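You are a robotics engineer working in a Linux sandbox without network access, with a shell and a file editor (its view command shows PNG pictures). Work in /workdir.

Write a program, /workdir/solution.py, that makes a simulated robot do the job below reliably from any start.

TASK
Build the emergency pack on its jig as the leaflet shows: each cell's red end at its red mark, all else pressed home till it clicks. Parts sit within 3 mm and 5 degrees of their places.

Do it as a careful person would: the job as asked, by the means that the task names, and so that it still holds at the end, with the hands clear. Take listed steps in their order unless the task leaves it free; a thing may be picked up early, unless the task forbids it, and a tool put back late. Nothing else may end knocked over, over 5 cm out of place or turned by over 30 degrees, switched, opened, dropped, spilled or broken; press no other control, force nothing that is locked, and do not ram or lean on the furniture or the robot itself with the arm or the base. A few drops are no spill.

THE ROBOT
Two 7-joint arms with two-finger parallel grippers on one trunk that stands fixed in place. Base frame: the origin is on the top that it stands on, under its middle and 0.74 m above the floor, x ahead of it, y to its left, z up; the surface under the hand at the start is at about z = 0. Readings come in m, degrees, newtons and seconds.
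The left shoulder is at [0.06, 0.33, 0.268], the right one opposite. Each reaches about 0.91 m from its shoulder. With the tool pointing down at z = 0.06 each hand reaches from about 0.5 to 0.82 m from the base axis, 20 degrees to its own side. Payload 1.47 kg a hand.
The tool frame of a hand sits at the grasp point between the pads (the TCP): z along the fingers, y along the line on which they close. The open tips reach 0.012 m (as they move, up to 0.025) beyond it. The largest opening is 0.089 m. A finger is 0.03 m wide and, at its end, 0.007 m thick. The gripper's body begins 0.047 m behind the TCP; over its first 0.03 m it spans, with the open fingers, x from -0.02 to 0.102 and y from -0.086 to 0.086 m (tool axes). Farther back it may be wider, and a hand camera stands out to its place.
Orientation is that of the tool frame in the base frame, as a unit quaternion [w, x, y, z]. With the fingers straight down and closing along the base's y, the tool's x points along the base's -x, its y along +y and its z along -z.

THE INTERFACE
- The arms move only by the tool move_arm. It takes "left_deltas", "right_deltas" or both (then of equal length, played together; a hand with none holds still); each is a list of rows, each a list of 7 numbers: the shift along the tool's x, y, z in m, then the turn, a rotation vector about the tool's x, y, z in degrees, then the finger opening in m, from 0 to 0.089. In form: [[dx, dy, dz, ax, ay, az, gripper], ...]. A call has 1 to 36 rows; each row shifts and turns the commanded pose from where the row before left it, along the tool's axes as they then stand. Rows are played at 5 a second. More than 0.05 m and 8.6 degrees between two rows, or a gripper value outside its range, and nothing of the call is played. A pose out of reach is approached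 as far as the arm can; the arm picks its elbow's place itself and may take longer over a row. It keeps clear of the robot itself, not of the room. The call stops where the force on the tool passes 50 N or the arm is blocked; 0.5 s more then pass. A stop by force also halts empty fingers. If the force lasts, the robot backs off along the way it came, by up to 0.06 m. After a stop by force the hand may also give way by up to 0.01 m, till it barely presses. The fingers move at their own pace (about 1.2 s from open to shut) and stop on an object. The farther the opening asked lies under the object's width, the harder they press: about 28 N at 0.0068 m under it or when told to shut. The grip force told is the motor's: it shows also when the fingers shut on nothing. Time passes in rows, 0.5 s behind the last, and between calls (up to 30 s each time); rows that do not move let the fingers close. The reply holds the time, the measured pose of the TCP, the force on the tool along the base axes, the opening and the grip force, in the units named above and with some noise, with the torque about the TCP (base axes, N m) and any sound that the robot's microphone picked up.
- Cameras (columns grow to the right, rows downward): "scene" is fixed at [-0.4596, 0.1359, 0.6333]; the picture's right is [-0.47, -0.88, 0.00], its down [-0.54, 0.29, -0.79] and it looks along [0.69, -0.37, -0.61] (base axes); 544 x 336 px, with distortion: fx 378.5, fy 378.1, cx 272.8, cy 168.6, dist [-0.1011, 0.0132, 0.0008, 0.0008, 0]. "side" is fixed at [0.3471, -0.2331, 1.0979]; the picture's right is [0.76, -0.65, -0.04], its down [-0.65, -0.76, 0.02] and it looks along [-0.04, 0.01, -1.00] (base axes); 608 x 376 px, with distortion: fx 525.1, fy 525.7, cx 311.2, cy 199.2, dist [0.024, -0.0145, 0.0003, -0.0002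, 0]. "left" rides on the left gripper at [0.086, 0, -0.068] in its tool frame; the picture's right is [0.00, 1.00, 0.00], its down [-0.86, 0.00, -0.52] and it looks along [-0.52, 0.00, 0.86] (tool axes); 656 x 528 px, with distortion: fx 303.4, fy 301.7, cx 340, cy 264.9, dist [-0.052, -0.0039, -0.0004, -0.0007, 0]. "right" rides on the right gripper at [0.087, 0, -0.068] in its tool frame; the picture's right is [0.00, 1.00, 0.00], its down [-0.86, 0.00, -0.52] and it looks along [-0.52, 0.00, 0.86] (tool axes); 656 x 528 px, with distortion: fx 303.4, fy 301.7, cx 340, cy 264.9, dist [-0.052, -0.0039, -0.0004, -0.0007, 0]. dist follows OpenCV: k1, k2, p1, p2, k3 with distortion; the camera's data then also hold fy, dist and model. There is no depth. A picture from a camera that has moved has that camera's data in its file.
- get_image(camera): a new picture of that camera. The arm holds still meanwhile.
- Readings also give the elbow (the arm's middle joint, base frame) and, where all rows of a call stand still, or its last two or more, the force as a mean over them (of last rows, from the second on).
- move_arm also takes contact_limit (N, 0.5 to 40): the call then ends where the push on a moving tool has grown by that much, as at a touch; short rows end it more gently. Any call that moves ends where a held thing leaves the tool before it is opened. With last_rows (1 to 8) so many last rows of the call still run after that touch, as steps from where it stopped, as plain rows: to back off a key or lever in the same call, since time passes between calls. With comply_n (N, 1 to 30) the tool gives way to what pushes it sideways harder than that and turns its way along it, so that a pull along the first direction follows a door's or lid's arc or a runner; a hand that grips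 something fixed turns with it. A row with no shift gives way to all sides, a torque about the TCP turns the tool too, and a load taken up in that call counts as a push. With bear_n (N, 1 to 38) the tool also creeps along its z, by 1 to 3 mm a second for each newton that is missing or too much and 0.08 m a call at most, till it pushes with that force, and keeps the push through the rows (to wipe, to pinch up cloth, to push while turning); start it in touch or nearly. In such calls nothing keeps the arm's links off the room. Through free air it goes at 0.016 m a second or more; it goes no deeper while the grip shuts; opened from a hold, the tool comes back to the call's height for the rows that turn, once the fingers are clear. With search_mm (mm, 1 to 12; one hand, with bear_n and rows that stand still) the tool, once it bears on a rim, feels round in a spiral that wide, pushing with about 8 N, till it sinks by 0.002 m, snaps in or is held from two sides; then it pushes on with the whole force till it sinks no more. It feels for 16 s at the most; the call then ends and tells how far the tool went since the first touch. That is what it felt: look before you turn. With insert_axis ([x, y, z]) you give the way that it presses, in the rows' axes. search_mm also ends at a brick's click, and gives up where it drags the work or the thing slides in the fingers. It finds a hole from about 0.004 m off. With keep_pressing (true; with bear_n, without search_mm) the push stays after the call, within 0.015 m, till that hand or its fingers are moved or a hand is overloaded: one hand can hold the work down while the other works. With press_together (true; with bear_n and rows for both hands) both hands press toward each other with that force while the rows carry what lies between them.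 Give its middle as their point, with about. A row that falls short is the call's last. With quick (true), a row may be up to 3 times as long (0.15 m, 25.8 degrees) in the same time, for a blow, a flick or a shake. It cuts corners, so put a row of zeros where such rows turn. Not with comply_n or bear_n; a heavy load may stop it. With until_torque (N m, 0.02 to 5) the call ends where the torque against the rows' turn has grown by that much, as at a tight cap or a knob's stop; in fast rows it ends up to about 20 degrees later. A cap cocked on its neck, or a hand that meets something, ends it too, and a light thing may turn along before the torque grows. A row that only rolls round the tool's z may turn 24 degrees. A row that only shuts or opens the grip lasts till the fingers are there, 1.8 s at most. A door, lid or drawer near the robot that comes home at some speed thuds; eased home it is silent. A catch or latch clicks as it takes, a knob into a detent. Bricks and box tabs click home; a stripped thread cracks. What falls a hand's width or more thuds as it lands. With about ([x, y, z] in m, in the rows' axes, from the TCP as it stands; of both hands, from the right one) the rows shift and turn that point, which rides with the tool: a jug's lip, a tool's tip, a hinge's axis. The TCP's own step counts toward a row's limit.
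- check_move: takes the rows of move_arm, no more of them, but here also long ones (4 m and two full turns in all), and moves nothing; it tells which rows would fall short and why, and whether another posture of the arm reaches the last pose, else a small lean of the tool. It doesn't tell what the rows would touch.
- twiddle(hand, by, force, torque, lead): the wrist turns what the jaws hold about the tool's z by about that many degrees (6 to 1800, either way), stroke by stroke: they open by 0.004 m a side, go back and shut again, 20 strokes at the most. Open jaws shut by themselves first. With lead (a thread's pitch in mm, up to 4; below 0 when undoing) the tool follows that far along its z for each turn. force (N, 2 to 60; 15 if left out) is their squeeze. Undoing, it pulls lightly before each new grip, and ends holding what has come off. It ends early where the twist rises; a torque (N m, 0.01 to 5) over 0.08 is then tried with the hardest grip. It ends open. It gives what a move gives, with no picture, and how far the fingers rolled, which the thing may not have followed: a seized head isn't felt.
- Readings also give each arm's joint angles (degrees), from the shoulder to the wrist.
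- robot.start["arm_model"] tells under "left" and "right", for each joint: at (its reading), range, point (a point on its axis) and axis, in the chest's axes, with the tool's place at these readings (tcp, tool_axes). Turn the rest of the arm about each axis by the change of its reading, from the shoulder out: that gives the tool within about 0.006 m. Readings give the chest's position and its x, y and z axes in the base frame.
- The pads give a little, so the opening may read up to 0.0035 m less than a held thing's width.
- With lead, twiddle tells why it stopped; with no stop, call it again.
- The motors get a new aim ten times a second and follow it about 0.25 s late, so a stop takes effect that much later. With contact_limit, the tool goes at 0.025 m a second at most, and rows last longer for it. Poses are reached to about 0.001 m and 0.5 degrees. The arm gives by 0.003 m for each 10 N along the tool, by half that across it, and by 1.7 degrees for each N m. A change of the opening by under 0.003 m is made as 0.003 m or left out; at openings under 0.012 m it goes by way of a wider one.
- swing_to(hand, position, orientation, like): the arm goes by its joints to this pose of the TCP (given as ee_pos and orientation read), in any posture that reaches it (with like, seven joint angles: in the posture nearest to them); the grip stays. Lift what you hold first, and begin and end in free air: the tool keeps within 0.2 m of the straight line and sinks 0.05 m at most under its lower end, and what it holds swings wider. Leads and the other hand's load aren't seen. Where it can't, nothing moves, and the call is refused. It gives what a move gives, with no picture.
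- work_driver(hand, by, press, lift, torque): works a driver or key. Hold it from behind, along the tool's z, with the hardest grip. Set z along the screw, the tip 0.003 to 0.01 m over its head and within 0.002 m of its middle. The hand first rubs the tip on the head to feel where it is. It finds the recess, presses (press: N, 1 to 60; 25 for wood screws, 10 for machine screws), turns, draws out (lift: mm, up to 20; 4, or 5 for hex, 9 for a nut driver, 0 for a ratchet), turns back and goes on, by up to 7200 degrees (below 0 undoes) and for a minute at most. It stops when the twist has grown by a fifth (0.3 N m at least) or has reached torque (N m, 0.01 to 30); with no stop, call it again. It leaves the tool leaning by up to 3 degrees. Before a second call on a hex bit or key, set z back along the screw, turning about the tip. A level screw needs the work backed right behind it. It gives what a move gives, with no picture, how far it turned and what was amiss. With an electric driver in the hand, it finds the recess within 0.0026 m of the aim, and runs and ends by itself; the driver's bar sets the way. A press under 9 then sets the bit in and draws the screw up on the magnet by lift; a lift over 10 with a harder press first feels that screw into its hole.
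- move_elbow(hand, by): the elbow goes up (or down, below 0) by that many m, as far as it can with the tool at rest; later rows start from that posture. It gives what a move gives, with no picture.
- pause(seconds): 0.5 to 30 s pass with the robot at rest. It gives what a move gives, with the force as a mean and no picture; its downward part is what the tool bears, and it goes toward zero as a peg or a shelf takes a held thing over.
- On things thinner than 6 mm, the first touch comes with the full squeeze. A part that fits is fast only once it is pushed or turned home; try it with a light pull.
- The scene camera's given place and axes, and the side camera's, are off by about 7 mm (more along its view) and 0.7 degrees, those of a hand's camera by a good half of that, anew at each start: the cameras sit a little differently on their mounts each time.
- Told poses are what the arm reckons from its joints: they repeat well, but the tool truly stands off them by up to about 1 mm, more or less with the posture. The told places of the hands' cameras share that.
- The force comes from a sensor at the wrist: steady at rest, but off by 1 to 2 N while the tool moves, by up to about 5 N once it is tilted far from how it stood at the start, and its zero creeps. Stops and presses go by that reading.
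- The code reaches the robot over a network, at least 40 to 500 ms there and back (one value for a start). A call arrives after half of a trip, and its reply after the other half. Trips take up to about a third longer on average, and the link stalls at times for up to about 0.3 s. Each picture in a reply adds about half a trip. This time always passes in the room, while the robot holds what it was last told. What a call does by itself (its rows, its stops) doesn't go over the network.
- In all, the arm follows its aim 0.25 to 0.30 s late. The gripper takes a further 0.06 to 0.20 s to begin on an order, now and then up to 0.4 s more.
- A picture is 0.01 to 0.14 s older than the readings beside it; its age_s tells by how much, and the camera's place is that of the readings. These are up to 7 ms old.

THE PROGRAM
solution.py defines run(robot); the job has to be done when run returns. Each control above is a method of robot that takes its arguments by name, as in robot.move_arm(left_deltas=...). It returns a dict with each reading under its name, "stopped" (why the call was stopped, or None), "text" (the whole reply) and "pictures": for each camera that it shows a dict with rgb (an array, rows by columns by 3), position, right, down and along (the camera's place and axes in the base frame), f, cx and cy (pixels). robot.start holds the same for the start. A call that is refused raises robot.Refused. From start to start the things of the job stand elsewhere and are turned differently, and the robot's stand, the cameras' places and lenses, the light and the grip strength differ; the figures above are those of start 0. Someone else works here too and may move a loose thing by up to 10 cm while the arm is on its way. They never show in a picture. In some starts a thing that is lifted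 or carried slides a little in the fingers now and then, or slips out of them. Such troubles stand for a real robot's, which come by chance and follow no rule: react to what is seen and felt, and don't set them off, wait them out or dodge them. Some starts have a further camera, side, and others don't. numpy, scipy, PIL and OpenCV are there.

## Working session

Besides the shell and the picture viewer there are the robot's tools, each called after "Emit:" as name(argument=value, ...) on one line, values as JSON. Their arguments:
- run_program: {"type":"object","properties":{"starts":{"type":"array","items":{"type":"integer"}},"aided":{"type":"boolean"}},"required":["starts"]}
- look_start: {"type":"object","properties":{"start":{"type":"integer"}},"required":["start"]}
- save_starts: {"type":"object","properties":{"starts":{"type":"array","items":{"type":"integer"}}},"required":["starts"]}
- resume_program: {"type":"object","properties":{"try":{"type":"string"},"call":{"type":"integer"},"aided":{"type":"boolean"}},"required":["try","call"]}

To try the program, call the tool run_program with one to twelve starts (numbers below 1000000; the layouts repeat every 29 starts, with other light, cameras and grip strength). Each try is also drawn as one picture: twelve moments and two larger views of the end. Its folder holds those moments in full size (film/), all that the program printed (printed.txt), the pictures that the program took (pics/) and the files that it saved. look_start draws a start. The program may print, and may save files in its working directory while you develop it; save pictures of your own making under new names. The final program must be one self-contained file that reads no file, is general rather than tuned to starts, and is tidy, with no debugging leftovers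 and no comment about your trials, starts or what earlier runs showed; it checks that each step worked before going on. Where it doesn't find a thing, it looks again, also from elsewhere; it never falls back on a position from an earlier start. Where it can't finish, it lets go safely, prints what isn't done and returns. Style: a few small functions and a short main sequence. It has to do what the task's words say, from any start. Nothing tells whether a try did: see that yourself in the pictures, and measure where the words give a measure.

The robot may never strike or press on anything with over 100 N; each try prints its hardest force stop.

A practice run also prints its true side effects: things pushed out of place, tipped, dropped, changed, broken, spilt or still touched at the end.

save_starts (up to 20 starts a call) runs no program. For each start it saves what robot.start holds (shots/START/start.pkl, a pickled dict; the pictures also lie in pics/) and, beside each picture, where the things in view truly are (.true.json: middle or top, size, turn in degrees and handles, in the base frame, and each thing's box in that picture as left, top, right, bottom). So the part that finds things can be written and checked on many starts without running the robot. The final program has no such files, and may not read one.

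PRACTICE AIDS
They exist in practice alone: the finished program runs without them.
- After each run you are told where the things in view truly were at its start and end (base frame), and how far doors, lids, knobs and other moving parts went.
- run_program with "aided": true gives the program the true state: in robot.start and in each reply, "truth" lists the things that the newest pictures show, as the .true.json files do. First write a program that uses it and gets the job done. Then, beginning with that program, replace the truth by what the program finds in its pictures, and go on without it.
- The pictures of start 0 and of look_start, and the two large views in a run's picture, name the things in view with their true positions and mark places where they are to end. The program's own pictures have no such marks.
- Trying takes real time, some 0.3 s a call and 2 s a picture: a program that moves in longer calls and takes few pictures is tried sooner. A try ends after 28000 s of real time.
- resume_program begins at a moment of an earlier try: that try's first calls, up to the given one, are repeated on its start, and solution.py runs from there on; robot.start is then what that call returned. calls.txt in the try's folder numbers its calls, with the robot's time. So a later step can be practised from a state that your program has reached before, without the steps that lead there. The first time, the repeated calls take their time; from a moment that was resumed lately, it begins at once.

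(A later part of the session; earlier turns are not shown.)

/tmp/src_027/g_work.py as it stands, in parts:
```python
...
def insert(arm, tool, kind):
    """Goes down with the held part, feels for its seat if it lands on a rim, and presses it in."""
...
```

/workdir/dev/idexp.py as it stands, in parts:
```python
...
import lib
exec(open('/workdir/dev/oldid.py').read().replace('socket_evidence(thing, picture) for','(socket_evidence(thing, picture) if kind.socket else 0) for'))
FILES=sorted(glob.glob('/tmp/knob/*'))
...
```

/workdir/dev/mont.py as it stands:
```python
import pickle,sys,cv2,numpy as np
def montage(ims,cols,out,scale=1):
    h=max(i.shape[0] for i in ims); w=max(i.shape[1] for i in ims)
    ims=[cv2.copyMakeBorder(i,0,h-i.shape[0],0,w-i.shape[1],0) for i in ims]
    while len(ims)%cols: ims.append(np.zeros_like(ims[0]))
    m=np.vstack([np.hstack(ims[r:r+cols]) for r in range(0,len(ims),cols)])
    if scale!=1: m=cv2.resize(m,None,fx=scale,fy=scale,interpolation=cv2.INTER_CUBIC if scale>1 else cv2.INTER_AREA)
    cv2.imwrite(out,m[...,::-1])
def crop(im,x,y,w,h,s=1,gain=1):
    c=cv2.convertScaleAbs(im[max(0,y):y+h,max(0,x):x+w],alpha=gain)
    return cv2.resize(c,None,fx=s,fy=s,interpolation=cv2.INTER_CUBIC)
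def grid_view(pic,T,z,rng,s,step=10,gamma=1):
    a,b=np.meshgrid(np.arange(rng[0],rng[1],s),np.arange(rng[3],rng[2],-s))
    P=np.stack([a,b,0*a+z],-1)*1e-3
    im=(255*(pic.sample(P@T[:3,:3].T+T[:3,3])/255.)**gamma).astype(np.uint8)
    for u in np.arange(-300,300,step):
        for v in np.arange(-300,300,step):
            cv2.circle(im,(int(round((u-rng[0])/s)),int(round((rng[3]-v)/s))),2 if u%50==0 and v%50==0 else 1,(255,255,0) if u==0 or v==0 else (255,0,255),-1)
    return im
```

View /workdir/view/a.png

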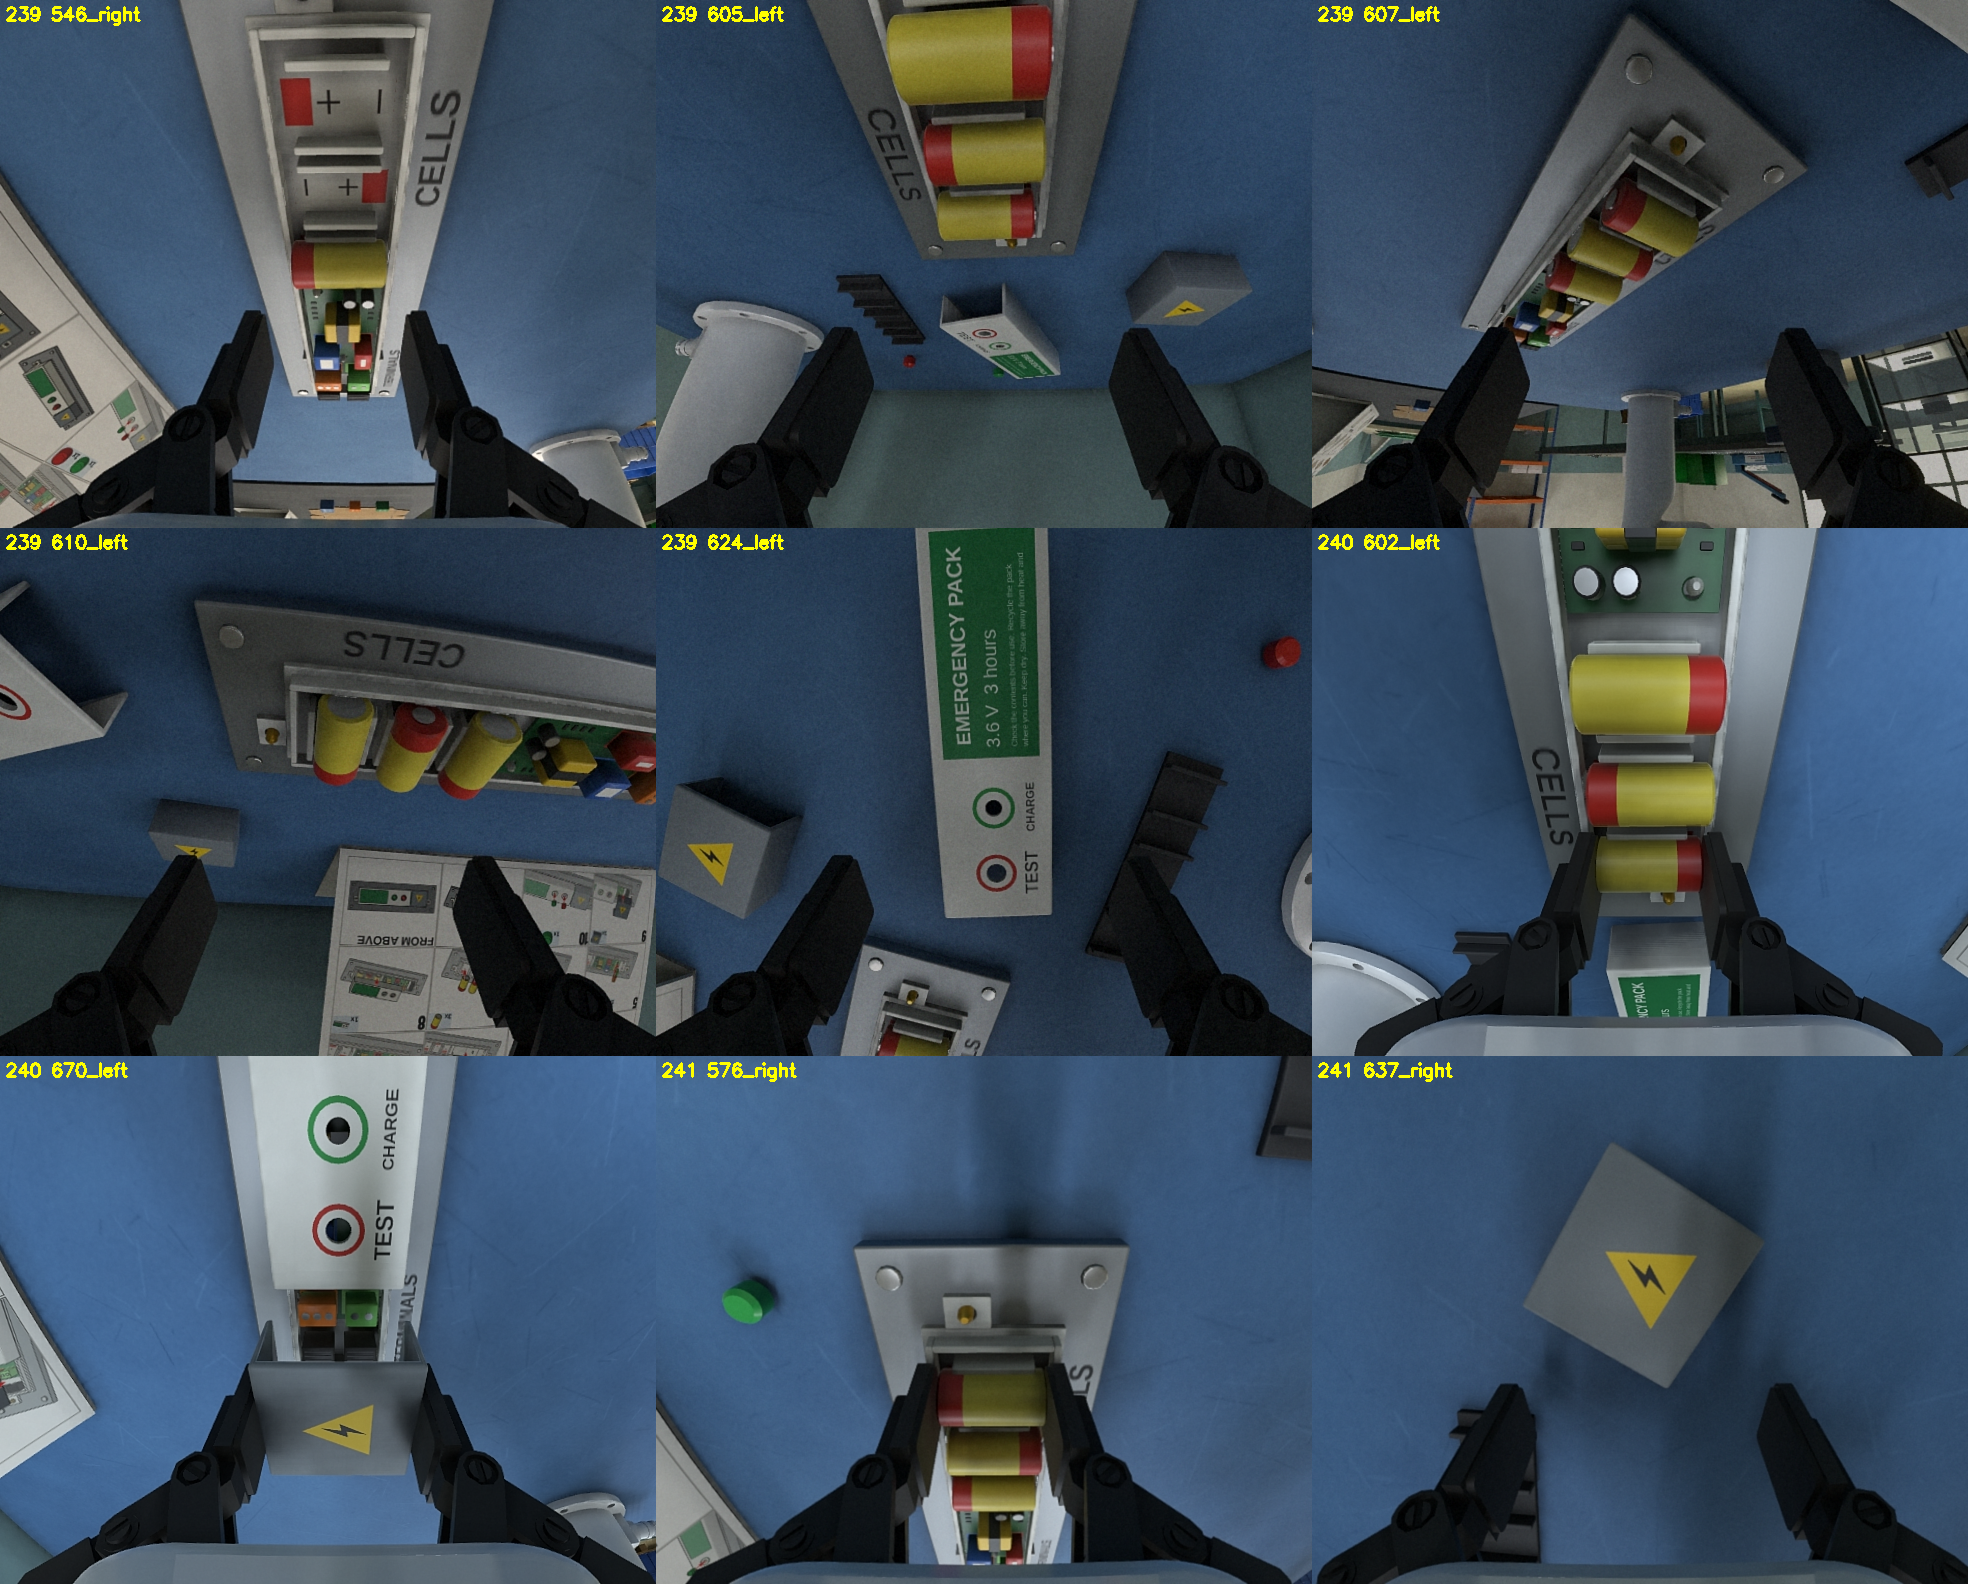

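Emit:
run_program(starts=[242,243,244,245,246,247,248])

```text
start 242: the program ran to its end; ended at 1231 s after 701 calls; force stops 0; side effects: none; picture: runs/068_start242/film.png
truly, at the start (base frame, m): white pack case middle [0.237, 0.221, 0.008], turned -88.0 degrees; charger board middle [0.369, 0.413, 0.01], turned -83.0 degrees; yellow cell middle [0.25, -0.046, 0.015], turned -89.0 degrees; yellow cell middle [0.251, -0.094, 0.015], turned -89.0 degrees; yellow cell middle [0.252, -0.142, 0.015], turned -89.0 degrees; blue relay middle [0.318, 0.508, 0.009], turned 142.0 degrees; red fuse middle [0.207, 0.425, 0.006], turned -31.0 degrees; orange mains terminal middle [0.439, 0.475, 0.007], turned 6.0 degrees; green lamp terminal middle [0.443, 0.149, 0.007], turned -14.0 degrees; cord grip middle [0.126, 0.14, 0.006], turned -92.0 degrees; cord grip middle [0.303, 0.379, 0.006], turned 19.0 degrees; long pack lid middle [0.436, -0.162, 0.015], turned 103.0 degrees; grey terminal cover middle [0.135, -0.177, 0.015], turned 120.0 degrees; red test button middle [0.349, -0.066, 0.007], turned 148.0 degrees; green charge lens middle [0.172, -0.083, 0.007], turned -70.0 degrees; emergency pack leaflet middle [0.569, 0.217, 0.133], turned -90.0 degrees
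truly, at the end (base frame, m): white pack case middle [0.356, 0.166, 0.018], turned -89.0 degrees; charger board middle [0.355, 0.208, 0.026], turned -89.0 degrees; yellow cell middle [0.358, 0.063, 0.026], turned -89.0 degrees; yellow cell middle [0.357, 0.097, 0.026], turned 91.0 degrees; yellow cell middle [0.358, 0.131, 0.025], turned -89.0 degrees; blue relay middle [0.365, 0.213, 0.027], turned 92.0 degrees; red fuse middle [0.342, 0.212, 0.026], turned 91.0 degrees; orange mains terminal middle [0.365, 0.25, 0.026], turned 91.0 degrees; green lamp terminal middle [0.343, 0.249, 0.026], turned 91.0 degrees; cord grip middle [0.342, 0.277, 0.023], turned 91.0 degrees; cord grip middle [0.366, 0.277, 0.023], turned 91.0 degrees; long pack lid middle [0.357, 0.134, 0.029], turned -89.0 degrees; grey terminal cover middle [0.354, 0.264, 0.029], turned -89.0 degrees; red test button middle [0.355, 0.204, 0.047], turned 177.0 degrees; green charge lens middle [0.356, 0.169, 0.047], turned -30.0 degrees
The pack is built.

start 243: the program ran to its end; ended at 1316 s after 666 calls; force stops 0; side effects: none; picture: runs/068_start243/film.png
truly, at the start (base frame, m): white pack case middle [0.299, -0.188, 0.008], turned -39.0 degrees; charger board middle [-0.017, -0.14, 0.01], turned 74.0 degrees; yellow cell middle [0.449, -0.331, 0.015], turned -41.0 degrees; yellow cell middle [0.485, -0.363, 0.015], turned -41.0 degrees; yellow cell middle [0.522, -0.394, 0.015], turned -41.0 degrees; blue relay middle [0.137, -0.154, 0.009], turned -5.0 degrees; red fuse middle [0.258, 0.124, 0.006], turned -109.0 degrees; orange mains terminal middle [0.391, -0.01, 0.007], turned 46.0 degrees; green lamp terminal middle [0.219, -0.234, 0.007], turned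 126.0 degrees; cord grip middle [0.478, -0.053, 0.006], turned -143.0 degrees; cord grip middle [0.114, -0.227, 0.006], turned -49.0 degrees; long pack lid middle [0.707, -0.327, 0.015], turned 51.0 degrees; grey terminal cover middle [0.52, -0.529, 0.015], turned -168.0 degrees; red test button middle [0.558, -0.086, 0.007], turned 85.0 degrees; green charge lens middle [0.589, -0.309, 0.007], turned -83.0 degrees; emergency pack leaflet middle [0.587, 0.066, 0.133], turned -43.0 degrees
truly, at the end (base frame, m): white pack case middle [0.362, -0.111, 0.018], turned -41.0 degrees; charger board middle [0.33, -0.083, 0.026], turned -41.0 degrees; yellow cell middle [0.388, -0.133, 0.025], turned -41.0 degrees; yellow cell middle [0.414, -0.155, 0.025], turned 139.0 degrees; yellow cell middle [0.44, -0.176, 0.025], turned -41.0 degrees; blue relay middle [0.333, -0.072, 0.027], turned -41.0 degrees; red fuse middle [0.317, -0.09, 0.026], turned 138.0 degrees; orange mains terminal middle [0.305, -0.047, 0.026], turned -40.0 degrees; green lamp terminal middle [0.29, -0.064, 0.026], turned -41.0 degrees; cord grip middle [0.27, -0.047, 0.023], turned 139.0 degrees; cord grip middle [0.286, -0.029, 0.023], turned 139.0 degrees; long pack lid middle [0.386, -0.132, 0.029], turned -41.0 degrees; grey terminal cover middle [0.288, -0.047, 0.029], turned -41.0 degrees; red test button middle [0.333, -0.086, 0.047], turned 163.0 degrees; green charge lens middle [0.359, -0.109, 0.047], turned -2.0 degrees
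The pack is built.

start 244: the program ran to its end; ended at 1605 s after 767 calls; force stops 0; side effects: none; picture: runs/068_start244/film.png
truly, at the start (base frame, m): white pack case middle [0.172, 0.138, 0.008], turned -89.0 degrees; charger board middle [0.312, 0.401, 0.01], turned 151.0 degrees; yellow cell middle [0.161, -0.081, 0.015], turned -92.0 degrees; yellow cell middle [0.159, -0.129, 0.015], turned -92.0 degrees; yellow cell middle [0.158, -0.177, 0.015], turned -92.0 degrees; blue relay middle [0.389, 0.121, 0.009], turned -130.0 degrees; red fuse middle [0.379, 0.21, 0.006], turned -94.0 degrees; orange mains terminal middle [0.137, 0.375, 0.007], turned 36.0 degrees; green lamp terminal middle [0.179, 0.532, 0.007], turned 20.0 degrees; cord grip middle [0.206, 0.351, 0.006], turned 111.0 degrees; cord grip middle [0.051, 0.059, 0.006], turned 32.0 degrees; long pack lid middle [0.483, -0.125, 0.015], turned -133.0 degrees; grey terminal cover middle [0.0, -0.173, 0.015], turned 100.0 degrees; red test button middle [0.352, -0.032, 0.007], turned -148.0 degrees; green charge lens middle [0.007, 0.104, 0.007], turned 77.0 degrees; emergency pack leaflet middle [0.548, 0.233, 0.133], turned -90.0 degrees
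truly, at the end (base frame, m): white pack case middle [0.277, 0.126, 0.018], turned -92.0 degrees; charger board middle [0.278, 0.168, 0.026], turned -92.0 degrees; yellow cell middle [0.276, 0.058, 0.026], turned 89.0 degrees; yellow cell middle [0.276, 0.024, 0.025], turned -92.0 degrees; yellow cell middle [0.278, 0.092, 0.026], turned -92.0 degrees; blue relay middle [0.289, 0.173, 0.027], turned 88.0 degrees; red fuse middle [0.265, 0.174, 0.026], turned -91.0 degrees; orange mains terminal middle [0.291, 0.21, 0.026], turned 88.0 degrees; green lamp terminal middle [0.268, 0.211, 0.026], turned 87.0 degrees; cord grip middle [0.269, 0.238, 0.023], turned 88.0 degrees; cord grip middle [0.292, 0.237, 0.023], turned 88.0 degrees; long pack lid middle [0.276, 0.095, 0.029], turned -92.0 degrees; grey terminal cover middle [0.28, 0.224, 0.029], turned -92.0 degrees; red test button middle [0.278, 0.164, 0.047], turned -23.0 degrees; green charge lens middle [0.277, 0.129, 0.047], turned 55.0 degrees
Trying again: the cord grip slipped out of the fingers.
Trying again: the left arm has no free way.
Trying again: the left arm has no free way.
The pack is built.

start 245: the program ran to its end; ended at 1218 s after 746 calls; force stops 0; side effects: none; picture: runs/068_start245/film.png
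truly, at the start (base frame, m): white pack case middle [0.176, 0.064, 0.008], turned 81.0 degrees; charger board middle [0.394, 0.021, 0.01], turned 117.0 degrees; yellow cell middle [0.177, -0.215, 0.015], turned -88.0 degrees; yellow cell middle [0.179, -0.263, 0.015], turned -88.0 degrees; yellow cell middle [0.18, -0.311, 0.015], turned -88.0 degrees; blue relay middle [0.158, -0.144, 0.009], turned -167.0 degrees; red fuse middle [0.331, 0.272, 0.006], turned 129.0 degrees; orange mains terminal middle [0.271, 0.265, 0.007], turned -43.0 degrees; green lamp terminal middle [0.076, 0.216, 0.007], turned -78.0 degrees; cord grip middle [0.085, 0.053, 0.006], turned 142.0 degrees; cord grip middle [0.217, 0.257, 0.006], turned 53.0 degrees; long pack lid middle [0.402, -0.239, 0.015], turned -154.0 degrees; grey terminal cover middle [0.078, -0.175, 0.015], turned 150.0 degrees; red test button middle [0.228, -0.242, 0.007], turned 87.0 degrees; green charge lens middle [0.366, -0.406, 0.007], turned 109.0 degrees; emergency pack leaflet middle [0.567, 0.103, 0.133], turned -90.0 degrees
truly, at the end (base frame, m): white pack case middle [0.281, -0.001, 0.018], turned -88.0 degrees; charger board middle [0.279, 0.04, 0.026], turned -89.0 degrees; yellow cell middle [0.285, -0.103, 0.025], turned -88.0 degrees; yellow cell middle [0.283, -0.07, 0.026], turned 92.0 degrees; yellow cell middle [0.283, -0.036, 0.025], turned -88.0 degrees; blue relay middle [0.29, 0.046, 0.027], turned 92.0 degrees; red fuse middle [0.266, 0.045, 0.026], turned -88.0 degrees; orange mains terminal middle [0.29, 0.083, 0.026], turned 92.0 degrees; green lamp terminal middle [0.267, 0.082, 0.026], turned 91.0 degrees; cord grip middle [0.289, 0.11, 0.023], turned 92.0 degrees; cord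 grip middle [0.266, 0.109, 0.023], turned 92.0 degrees; long pack lid middle [0.282, -0.033, 0.029], turned -88.0 degrees; grey terminal cover middle [0.278, 0.096, 0.029], turned -88.0 degrees; red test button middle [0.28, 0.037, 0.047], turned -163.0 degrees; green charge lens middle [0.281, 0.002, 0.047], turned 117.0 degrees
The pack is built.

start 246: the program ran to its end; ended at 1188 s after 730 calls; force stops 0; side effects: none; picture: runs/068_start246/film.png
truly, at the start (base frame, m): white pack case middle [0.196, 0.217, 0.008], turned 73.0 degrees; charger board middle [0.373, 0.47, 0.01], turned -169.0 degrees; yellow cell middle [0.258, -0.069, 0.015], turned -89.0 degrees; yellow cell middle [0.259, -0.117, 0.015], turned -89.0 degrees; yellow cell middle [0.26, -0.165, 0.015], turned -89.0 degrees; blue relay middle [0.164, 0.496, 0.009], turned -38.0 degrees; red fuse middle [0.29, 0.42, 0.006], turned 76.0 degrees; orange mains terminal middle [0.242, 0.449, 0.007], turned -68.0 degrees; green lamp terminal middle [0.41, 0.337, 0.007], turned -3.0 degrees; cord grip middle [0.335, 0.389, 0.006], turned -147.0 degrees; cord grip middle [0.089, 0.419, 0.006], turned -1.0 degrees; long pack lid middle [0.452, -0.221, 0.015], turned -63.0 degrees; grey terminal cover middle [0.323, -0.237, 0.015], turned -82.0 degrees; red test button middle [0.488, -0.028, 0.007], turned -151.0 degrees; green charge lens middle [0.362, -0.048, 0.007], turned -27.0 degrees; emergency pack leaflet middle [0.606, 0.231, 0.133], turned -82.0 degrees
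truly, at the end (base frame, m): white pack case middle [0.363, 0.143, 0.018], turned -89.0 degrees; charger board middle [0.361, 0.185, 0.026], turned -89.0 degrees; yellow cell middle [0.367, 0.041, 0.025], turned -89.0 degrees; yellow cell middle [0.365, 0.109, 0.025], turned -88.0 degrees; yellow cell middle [0.365, 0.075, 0.025], turned 91.0 degrees; blue relay middle [0.372, 0.19, 0.027], turned -89.0 degrees; red fuse middle [0.348, 0.19, 0.026], turned -88.0 degrees; orange mains terminal middle [0.371, 0.227, 0.026], turned 92.0 degrees; green lamp terminal middle [0.349, 0.227, 0.026], turned 92.0 degrees; cord grip middle [0.348, 0.254, 0.023], turned 91.0 degrees; cord grip middle [0.372, 0.254, 0.023], turned -89.0 degrees; long pack lid middle [0.363, 0.111, 0.029], turned -89.0 degrees; grey terminal cover middle [0.36, 0.241, 0.029], turned -88.0 degrees; red test button middle [0.362, 0.181, 0.047], turned 145.0 degrees; green charge lens middle [0.362, 0.146, 0.047], turned 149.0 degrees
Trying again: the cell slipped out of the fingers.
The pack is built.

start 247: the program ran to its end; ended at 1360 s after 753 calls; force stops 0; side effects: none; picture: runs/068_start247/film.png
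truly, at the start (base frame, m): white pack case middle [0.228, 0.219, 0.008], turned 64.0 degrees; charger board middle [0.416, 0.363, 0.01], turned -123.0 degrees; yellow cell middle [0.237, -0.09, 0.015], turned -95.0 degrees; yellow cell middle [0.232, -0.138, 0.015], turned -95.0 degrees; yellow cell middle [0.228, -0.186, 0.015], turned -95.0 degrees; blue relay middle [0.439, 0.502, 0.009], turned 10.0 degrees; red fuse middle [0.439, 0.063, 0.006], turned 175.0 degrees; orange mains terminal middle [0.439, 0.545, 0.007], turned -109.0 degrees; green lamp terminal middle [0.322, 0.422, 0.007], turned -143.0 degrees; cord grip middle [0.475, 0.203, 0.006], turned 65.0 degrees; cord grip middle [0.491, 0.284, 0.006], turned -13.0 degrees; long pack lid middle [0.425, -0.186, 0.015], turned -76.0 degrees; grey terminal cover middle [0.383, -0.341, 0.015], turned -139.0 degrees; red test button middle [0.174, 0.003, 0.007], turned -29.0 degrees; green charge lens middle [0.488, 0.103, 0.007], turned -65.0 degrees; emergency pack leaflet middle [0.622, 0.142, 0.133], turned -95.0 degrees
truly, at the end (base frame, m): white pack case middle [0.365, 0.109, 0.018], turned -95.0 degrees; charger board middle [0.368, 0.151, 0.026], turned -95.0 degrees; yellow cell middle [0.363, 0.074, 0.025], turned -95.0 degrees; yellow cell middle [0.36, 0.041, 0.025], turned 85.0 degrees; yellow cell middle [0.357, 0.007, 0.025], turned -95.0 degrees; blue relay middle [0.379, 0.155, 0.027], turned -95.0 degrees; red fuse middle [0.356, 0.157, 0.026], turned 85.0 degrees; orange mains terminal middle [0.383, 0.192, 0.026], turned -95.0 degrees; green lamp terminal middle [0.361, 0.194, 0.026], turned 85.0 degrees; cord grip middle [0.363, 0.221, 0.023], turned -95.0 degrees; cord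 grip middle [0.387, 0.218, 0.023], turned 85.0 degrees; long pack lid middle [0.362, 0.077, 0.029], turned -95.0 degrees; grey terminal cover middle [0.374, 0.206, 0.029], turned -95.0 degrees; red test button middle [0.368, 0.147, 0.047], turned 104.0 degrees; green charge lens middle [0.365, 0.112, 0.047], turned -157.0 degrees
Trying again: the cell slipped out of the fingers.
The pack is built.

start 248: the program ran to its end; ended at 1425 s after 891 calls; force stops 0; side effects: none; picture: runs/068_start248/film.png
truly, at the start (base frame, m): white pack case middle [0.125, 0.076, 0.008], turned -83.0 degrees; charger board middle [0.366, 0.278, 0.01], turned 69.0 degrees; yellow cell middle [0.254, -0.232, 0.015], turned -87.0 degrees; yellow cell middle [0.256, -0.28, 0.015], turned -87.0 degrees; yellow cell middle [0.258, -0.328, 0.015], turned -87.0 degrees; blue relay middle [0.233, 0.224, 0.009], turned 18.0 degrees; red fuse middle [0.235, 0.316, 0.006], turned 41.0 degrees; orange mains terminal middle [0.228, 0.174, 0.007], turned -127.0 degrees; green lamp terminal middle [0.212, 0.001, 0.007], turned 57.0 degrees; cord grip middle [0.435, 0.032, 0.006], turned 169.0 degrees; cord grip middle [0.192, 0.12, 0.006], turned 40.0 degrees; long pack lid middle [0.488, -0.343, 0.015], turned -146.0 degrees; grey terminal cover middle [0.205, -0.132, 0.015], turned -103.0 degrees; red test button middle [0.499, -0.219, 0.007], turned -103.0 degrees; emergency pack leaflet middle [0.63, 0.033, 0.133], turned -86.0 degrees
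truly, at the end (base frame, m): white pack case middle [0.353, -0.016, 0.018], turned -87.0 degrees; charger board middle [0.351, 0.026, 0.026], turned -87.0 degrees; yellow cell middle [0.357, -0.085, 0.025], turned 93.0 degrees; yellow cell middle [0.356, -0.051, 0.026], turned -87.0 degrees; blue relay middle [0.361, 0.031, 0.027], turned 93.0 degrees; red fuse middle [0.337, 0.03, 0.026], turned 93.0 degrees; orange mains terminal middle [0.36, 0.068, 0.026], turned 93.0 degrees; green lamp terminal middle [0.338, 0.067, 0.026], turned 93.0 degrees; cord grip middle [0.36, 0.095, 0.023], turned 93.0 degrees; cord grip middle [0.336, 0.094, 0.023], turned -87.0 degrees; long pack lid middle [0.355, -0.048, 0.029], turned -87.0 degrees; grey terminal cover middle [0.349, 0.081, 0.029], turned -87.0 degrees; red test button middle [0.351, 0.022, 0.047], turned -43.0 degrees; green charge lens middle [0.353, -0.013, 0.047], turned 72.0 degrees
Trying again: the fuse slipped out of the fingers.
Trying again: the orange terminal slipped out of the fingers.
Trying again: the cord grip slipped out of the fingers.
Trying again: no cord grip was found.
The pack is built.
```

```bash
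cd /workdir; python3 - <<'E'
import numpy as np
D={
239:"case 358 -74 -97;board 363 -32 -97;cell 346 -174 -97;cell 351 -142 83;cell 355 -108 -98;relay 374 -28 83;fuse 350 -25 83;orange 379 8 -97;green 357 11 83;cord 360 38 83;cord 383 35 -97;lid 354 -105 -97;cover 370 24 -97;button 363 -36 0;lens 359 -70 0",
240:"case 311 -68 -93;board 312 -25 -93;cell 307 -170 -92;cell 309 -136 87;relay 323 -21 -93;fuse 300 -20 -93;orange 326 16 -93;green 303 17 87;cord 304 44 -93;cord 328 42 -93;lid 309 -100 -93;cover 315 30 -93;button 313 -30 0;lens 311 -65 0",
241:"case 472 10 -4;board 430 14 -4;cell 507 9 -4;cell 540 5 176;cell 574 4 -4;relay 426 24 -4;fuse 424 1 -4;orange 389 28 176;cord 362 30 -4;cord 361 6 176;lid 504 8 -4;cover 375 17 -4;button 434 13 0;lens 469 10 0",
242:"case 356 166 -89;board 355 208 -89;cell 358 63 -89;cell 357 97 91;cell 358 131 -89;relay 365 213 92;fuse 342 212 91;orange 365 250 91;green 343 249 91;cord 342 277 91;cord 366 277 91;lid 357 134 -89;cover 354 264 -89;button 355 204 0;lens 356 169 0",
243:"case 362 -111 -41;board 330 -83 -41;cell 388 -133 -41;cell 414 -155 139;cell 440 -176 -41;relay 333 -72 -41;fuse 317 -90 138;orange 305 -47 -40;green 290 -64 -41;cord 270 -47 139;cord 286 -29 139;lid 386 -132 -41;cover 288 -47 -41;button 333 -86 0;lens 359 -109 0",
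244:"case 277 126 -92;board 278 168 -92;cell 276 58 89;cell 276 24 -92;cell 278 92 -92;relay 289 173 88;fuse 265 174 -91;orange 291 210 88;green 268 211 87;cord 269 238 88;cord 292 237 88;lid 276 95 -92;cover 280 224 -92;button 278 164 0;lens 277 129 0",
245:"case 281 -1 -88;board 279 40 -89;cell 285 -103 -88;cell 283 -70 92;cell 283 -36 -88;relay 290 46 92;fuse 266 45 -88;orange 290 83 92;green 267 82 91;cord 289 110 92;cord 266 109 92;lid 282 -33 -88;cover 278 96 -88;button 280 37 0;lens 281 2 0",
246:"case 363 143 -89;board 361 185 -89;cell 367 41 -89;cell 365 109 -88;cell 365 75 91;relay 372 190 -89;fuse 348 190 -88;orange 371 227 92;green 349 227 92;cord 348 254 91;cord 372 254 -89;lid 363 111 -89;cover 360 241 -88;button 362 181 0;lens 362 146 0",
247:"case 365 109 -95;board 368 151 -95;cell 363 74 -95;cell 360 41 85;cell 357 7 -95;relay 379 155 -95;fuse 356 157 85;orange 383 192 -95;green 361 194 85;cord 363 221 -95;cord 387 218 85;lid 362 77 -95;cover 374 206 -95;button 368 147 0;lens 365 112 0",
248:"case 353 -16 -87;board 351 26 -87;cell 357 -85 93;cell 356 -51 -87;relay 361 31 93;fuse 337 30 93;orange 360 68 93;green 338 67 93;cord 360 95 93;cord 336 94 -87;lid 355 -48 -87;cover 349 81 -87;button 351 22 0;lens 353 -13 0"}
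P=dict(board=[(-42,0,0)],cell=[(34.25,0,0),(68.5,0,180),(102.75,0,0)],relay=[(-47,10.5,0)],fuse=[(-47,-13,0)],orange=[(-84,11.2,0)],green=[(-84,-11.2,0)],cord=[(-111,11.75,0),(-111,-11.75,0)],lid=[(32,0,0)],cover=[(-98,0,0)],button=[(-38,0,0)],lens=[(-3,0,0)])
for s,t in D.items():
    R=[(w[0],*map(float,w[1:])) for w in map(str.split,t.split(';'))]
    _,x0,y0,a=R[0]; out=[];ang=[]
    for n,x,y,b in R[1:]:
        z=complex(x-x0,y-y0)*np.exp(-1j*np.radians(a))
        p=min(P[n],key=lambda p:abs(z-complex(*p[:2]))); out.append((round(abs(z-complex(*p[:2])),1),n))
        m=360 if n in('board','cell','lid','cover') else 180
        if n not in('button','lens'): ang.append(abs((b-a-p[2]+m/2)%m-m/2))
    print(s,'max offset',max(out),'max angle',max(ang))
E
python3 - <<'E'
import sys,glob,os,cv2
sys.path.insert(0,'/workdir/dev')
from mont import *
ims=[]
def add(f,t):
    im=cv2.resize(cv2.imread(f)[...,::-1].copy(),(394,317),interpolation=cv2.INTER_AREA); cv2.putText(im,t+' '+os.path.basename(f)[:-4],(5,20),0,.6,(255,255,0),2); ims.append(im)
for s,a,b in ((241,-13,-8),(248,-26,-16)):
    fs=sorted(glob.glob(f'/workdir/runs/06[78]_start{s}/pics/*.png'),key=lambda f:int(os.path.basename(f).split('_')[0]))
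    for f in fs[a:b]: add(f,str(s))
montage(ims,5,'/workdir/view/a.png')
E
```

```text
239 max offset (np.float64(2.1), 'cell') max angle 1.0
240 max offset (np.float64(1.6), 'cell') max angle 1.0
241 max offset (np.float64(1.6), 'cell') max angle 0.0
242 max offset (np.float64(1.6), 'cell') max angle 1.0
243 max offset (np.float64(2.5), 'cell') max angle 1.0
244 max offset (np.float64(2.7), 'cell') max angle 1.0
245 max offset (np.float64(1.1), 'cell') max angle 1.0
246 max offset (np.float64(2.3), 'cell') max angle 1.0
247 max offset (np.float64(1.3), 'cell') max angle 0.0
248 max offset (np.float64(1.4), 'cover') max angle 0.0
```

View /workdir/view/a.png

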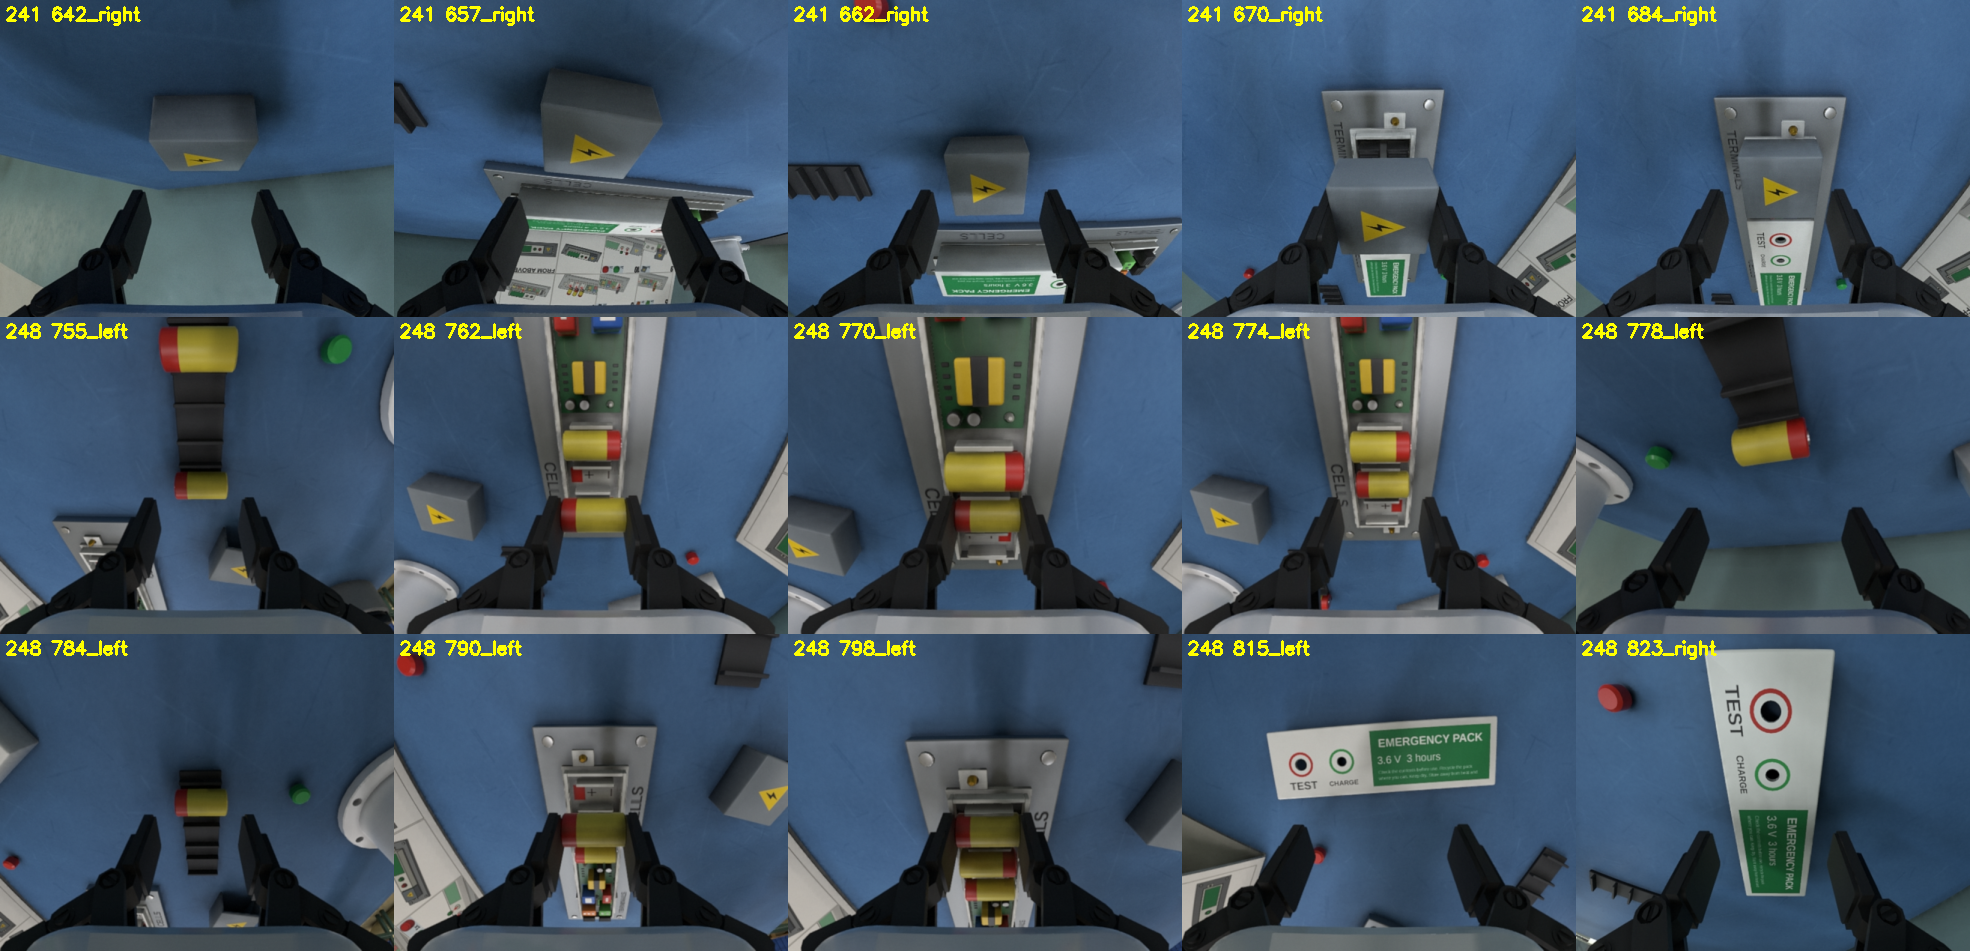

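View /workdir/runs/068_start248/film.png

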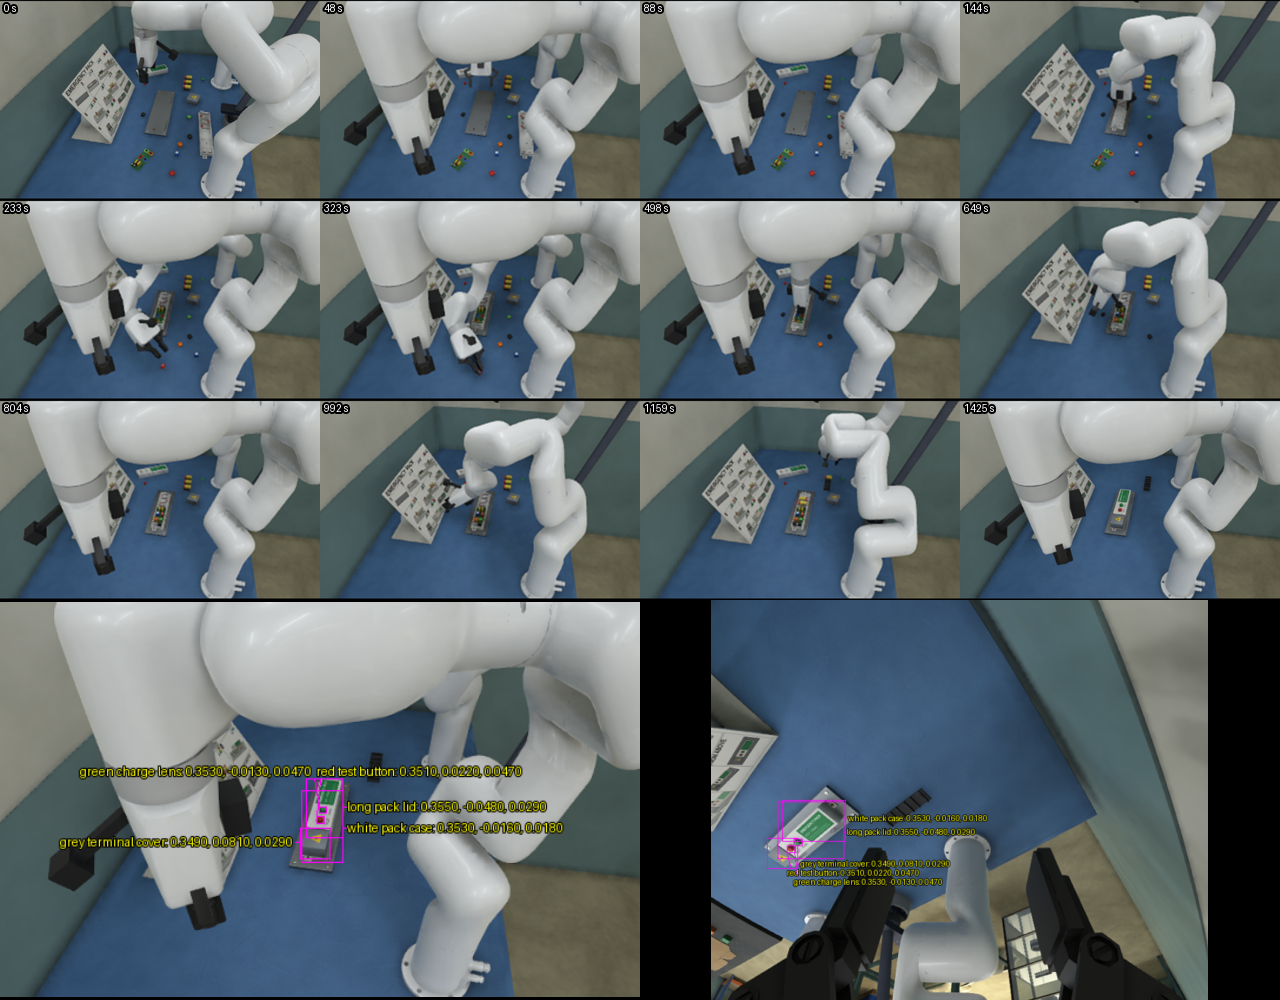

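```bash
cd /workdir; cmp solution.py /tmp/solution_final_v3.py && echo same; python3 dev/lint.py; grep -n "open(\|pickle\|truth\|#dev\| log(" solution.py; grep -n "print(" solution.py
```

```text
same
lines 2161 over 120: 0 max 120
long adjust 29
unused run
long search 30
long dress 27
stored only []
blank runs [] dev []
1329:    def footprint(self, thing):
1549:        free = self.bare | self.footprint(thing)
1891:    bench.bare |= bench.footprint(thing)
2126:            print(f'Trying again: {trouble}.')
2157:        print('The pack is built.')
2159:        print(f'Stopped: {failure}. Not fitted:', ', '.join(step.kind.name for step in STEPS[len(bench.seated):]))
```

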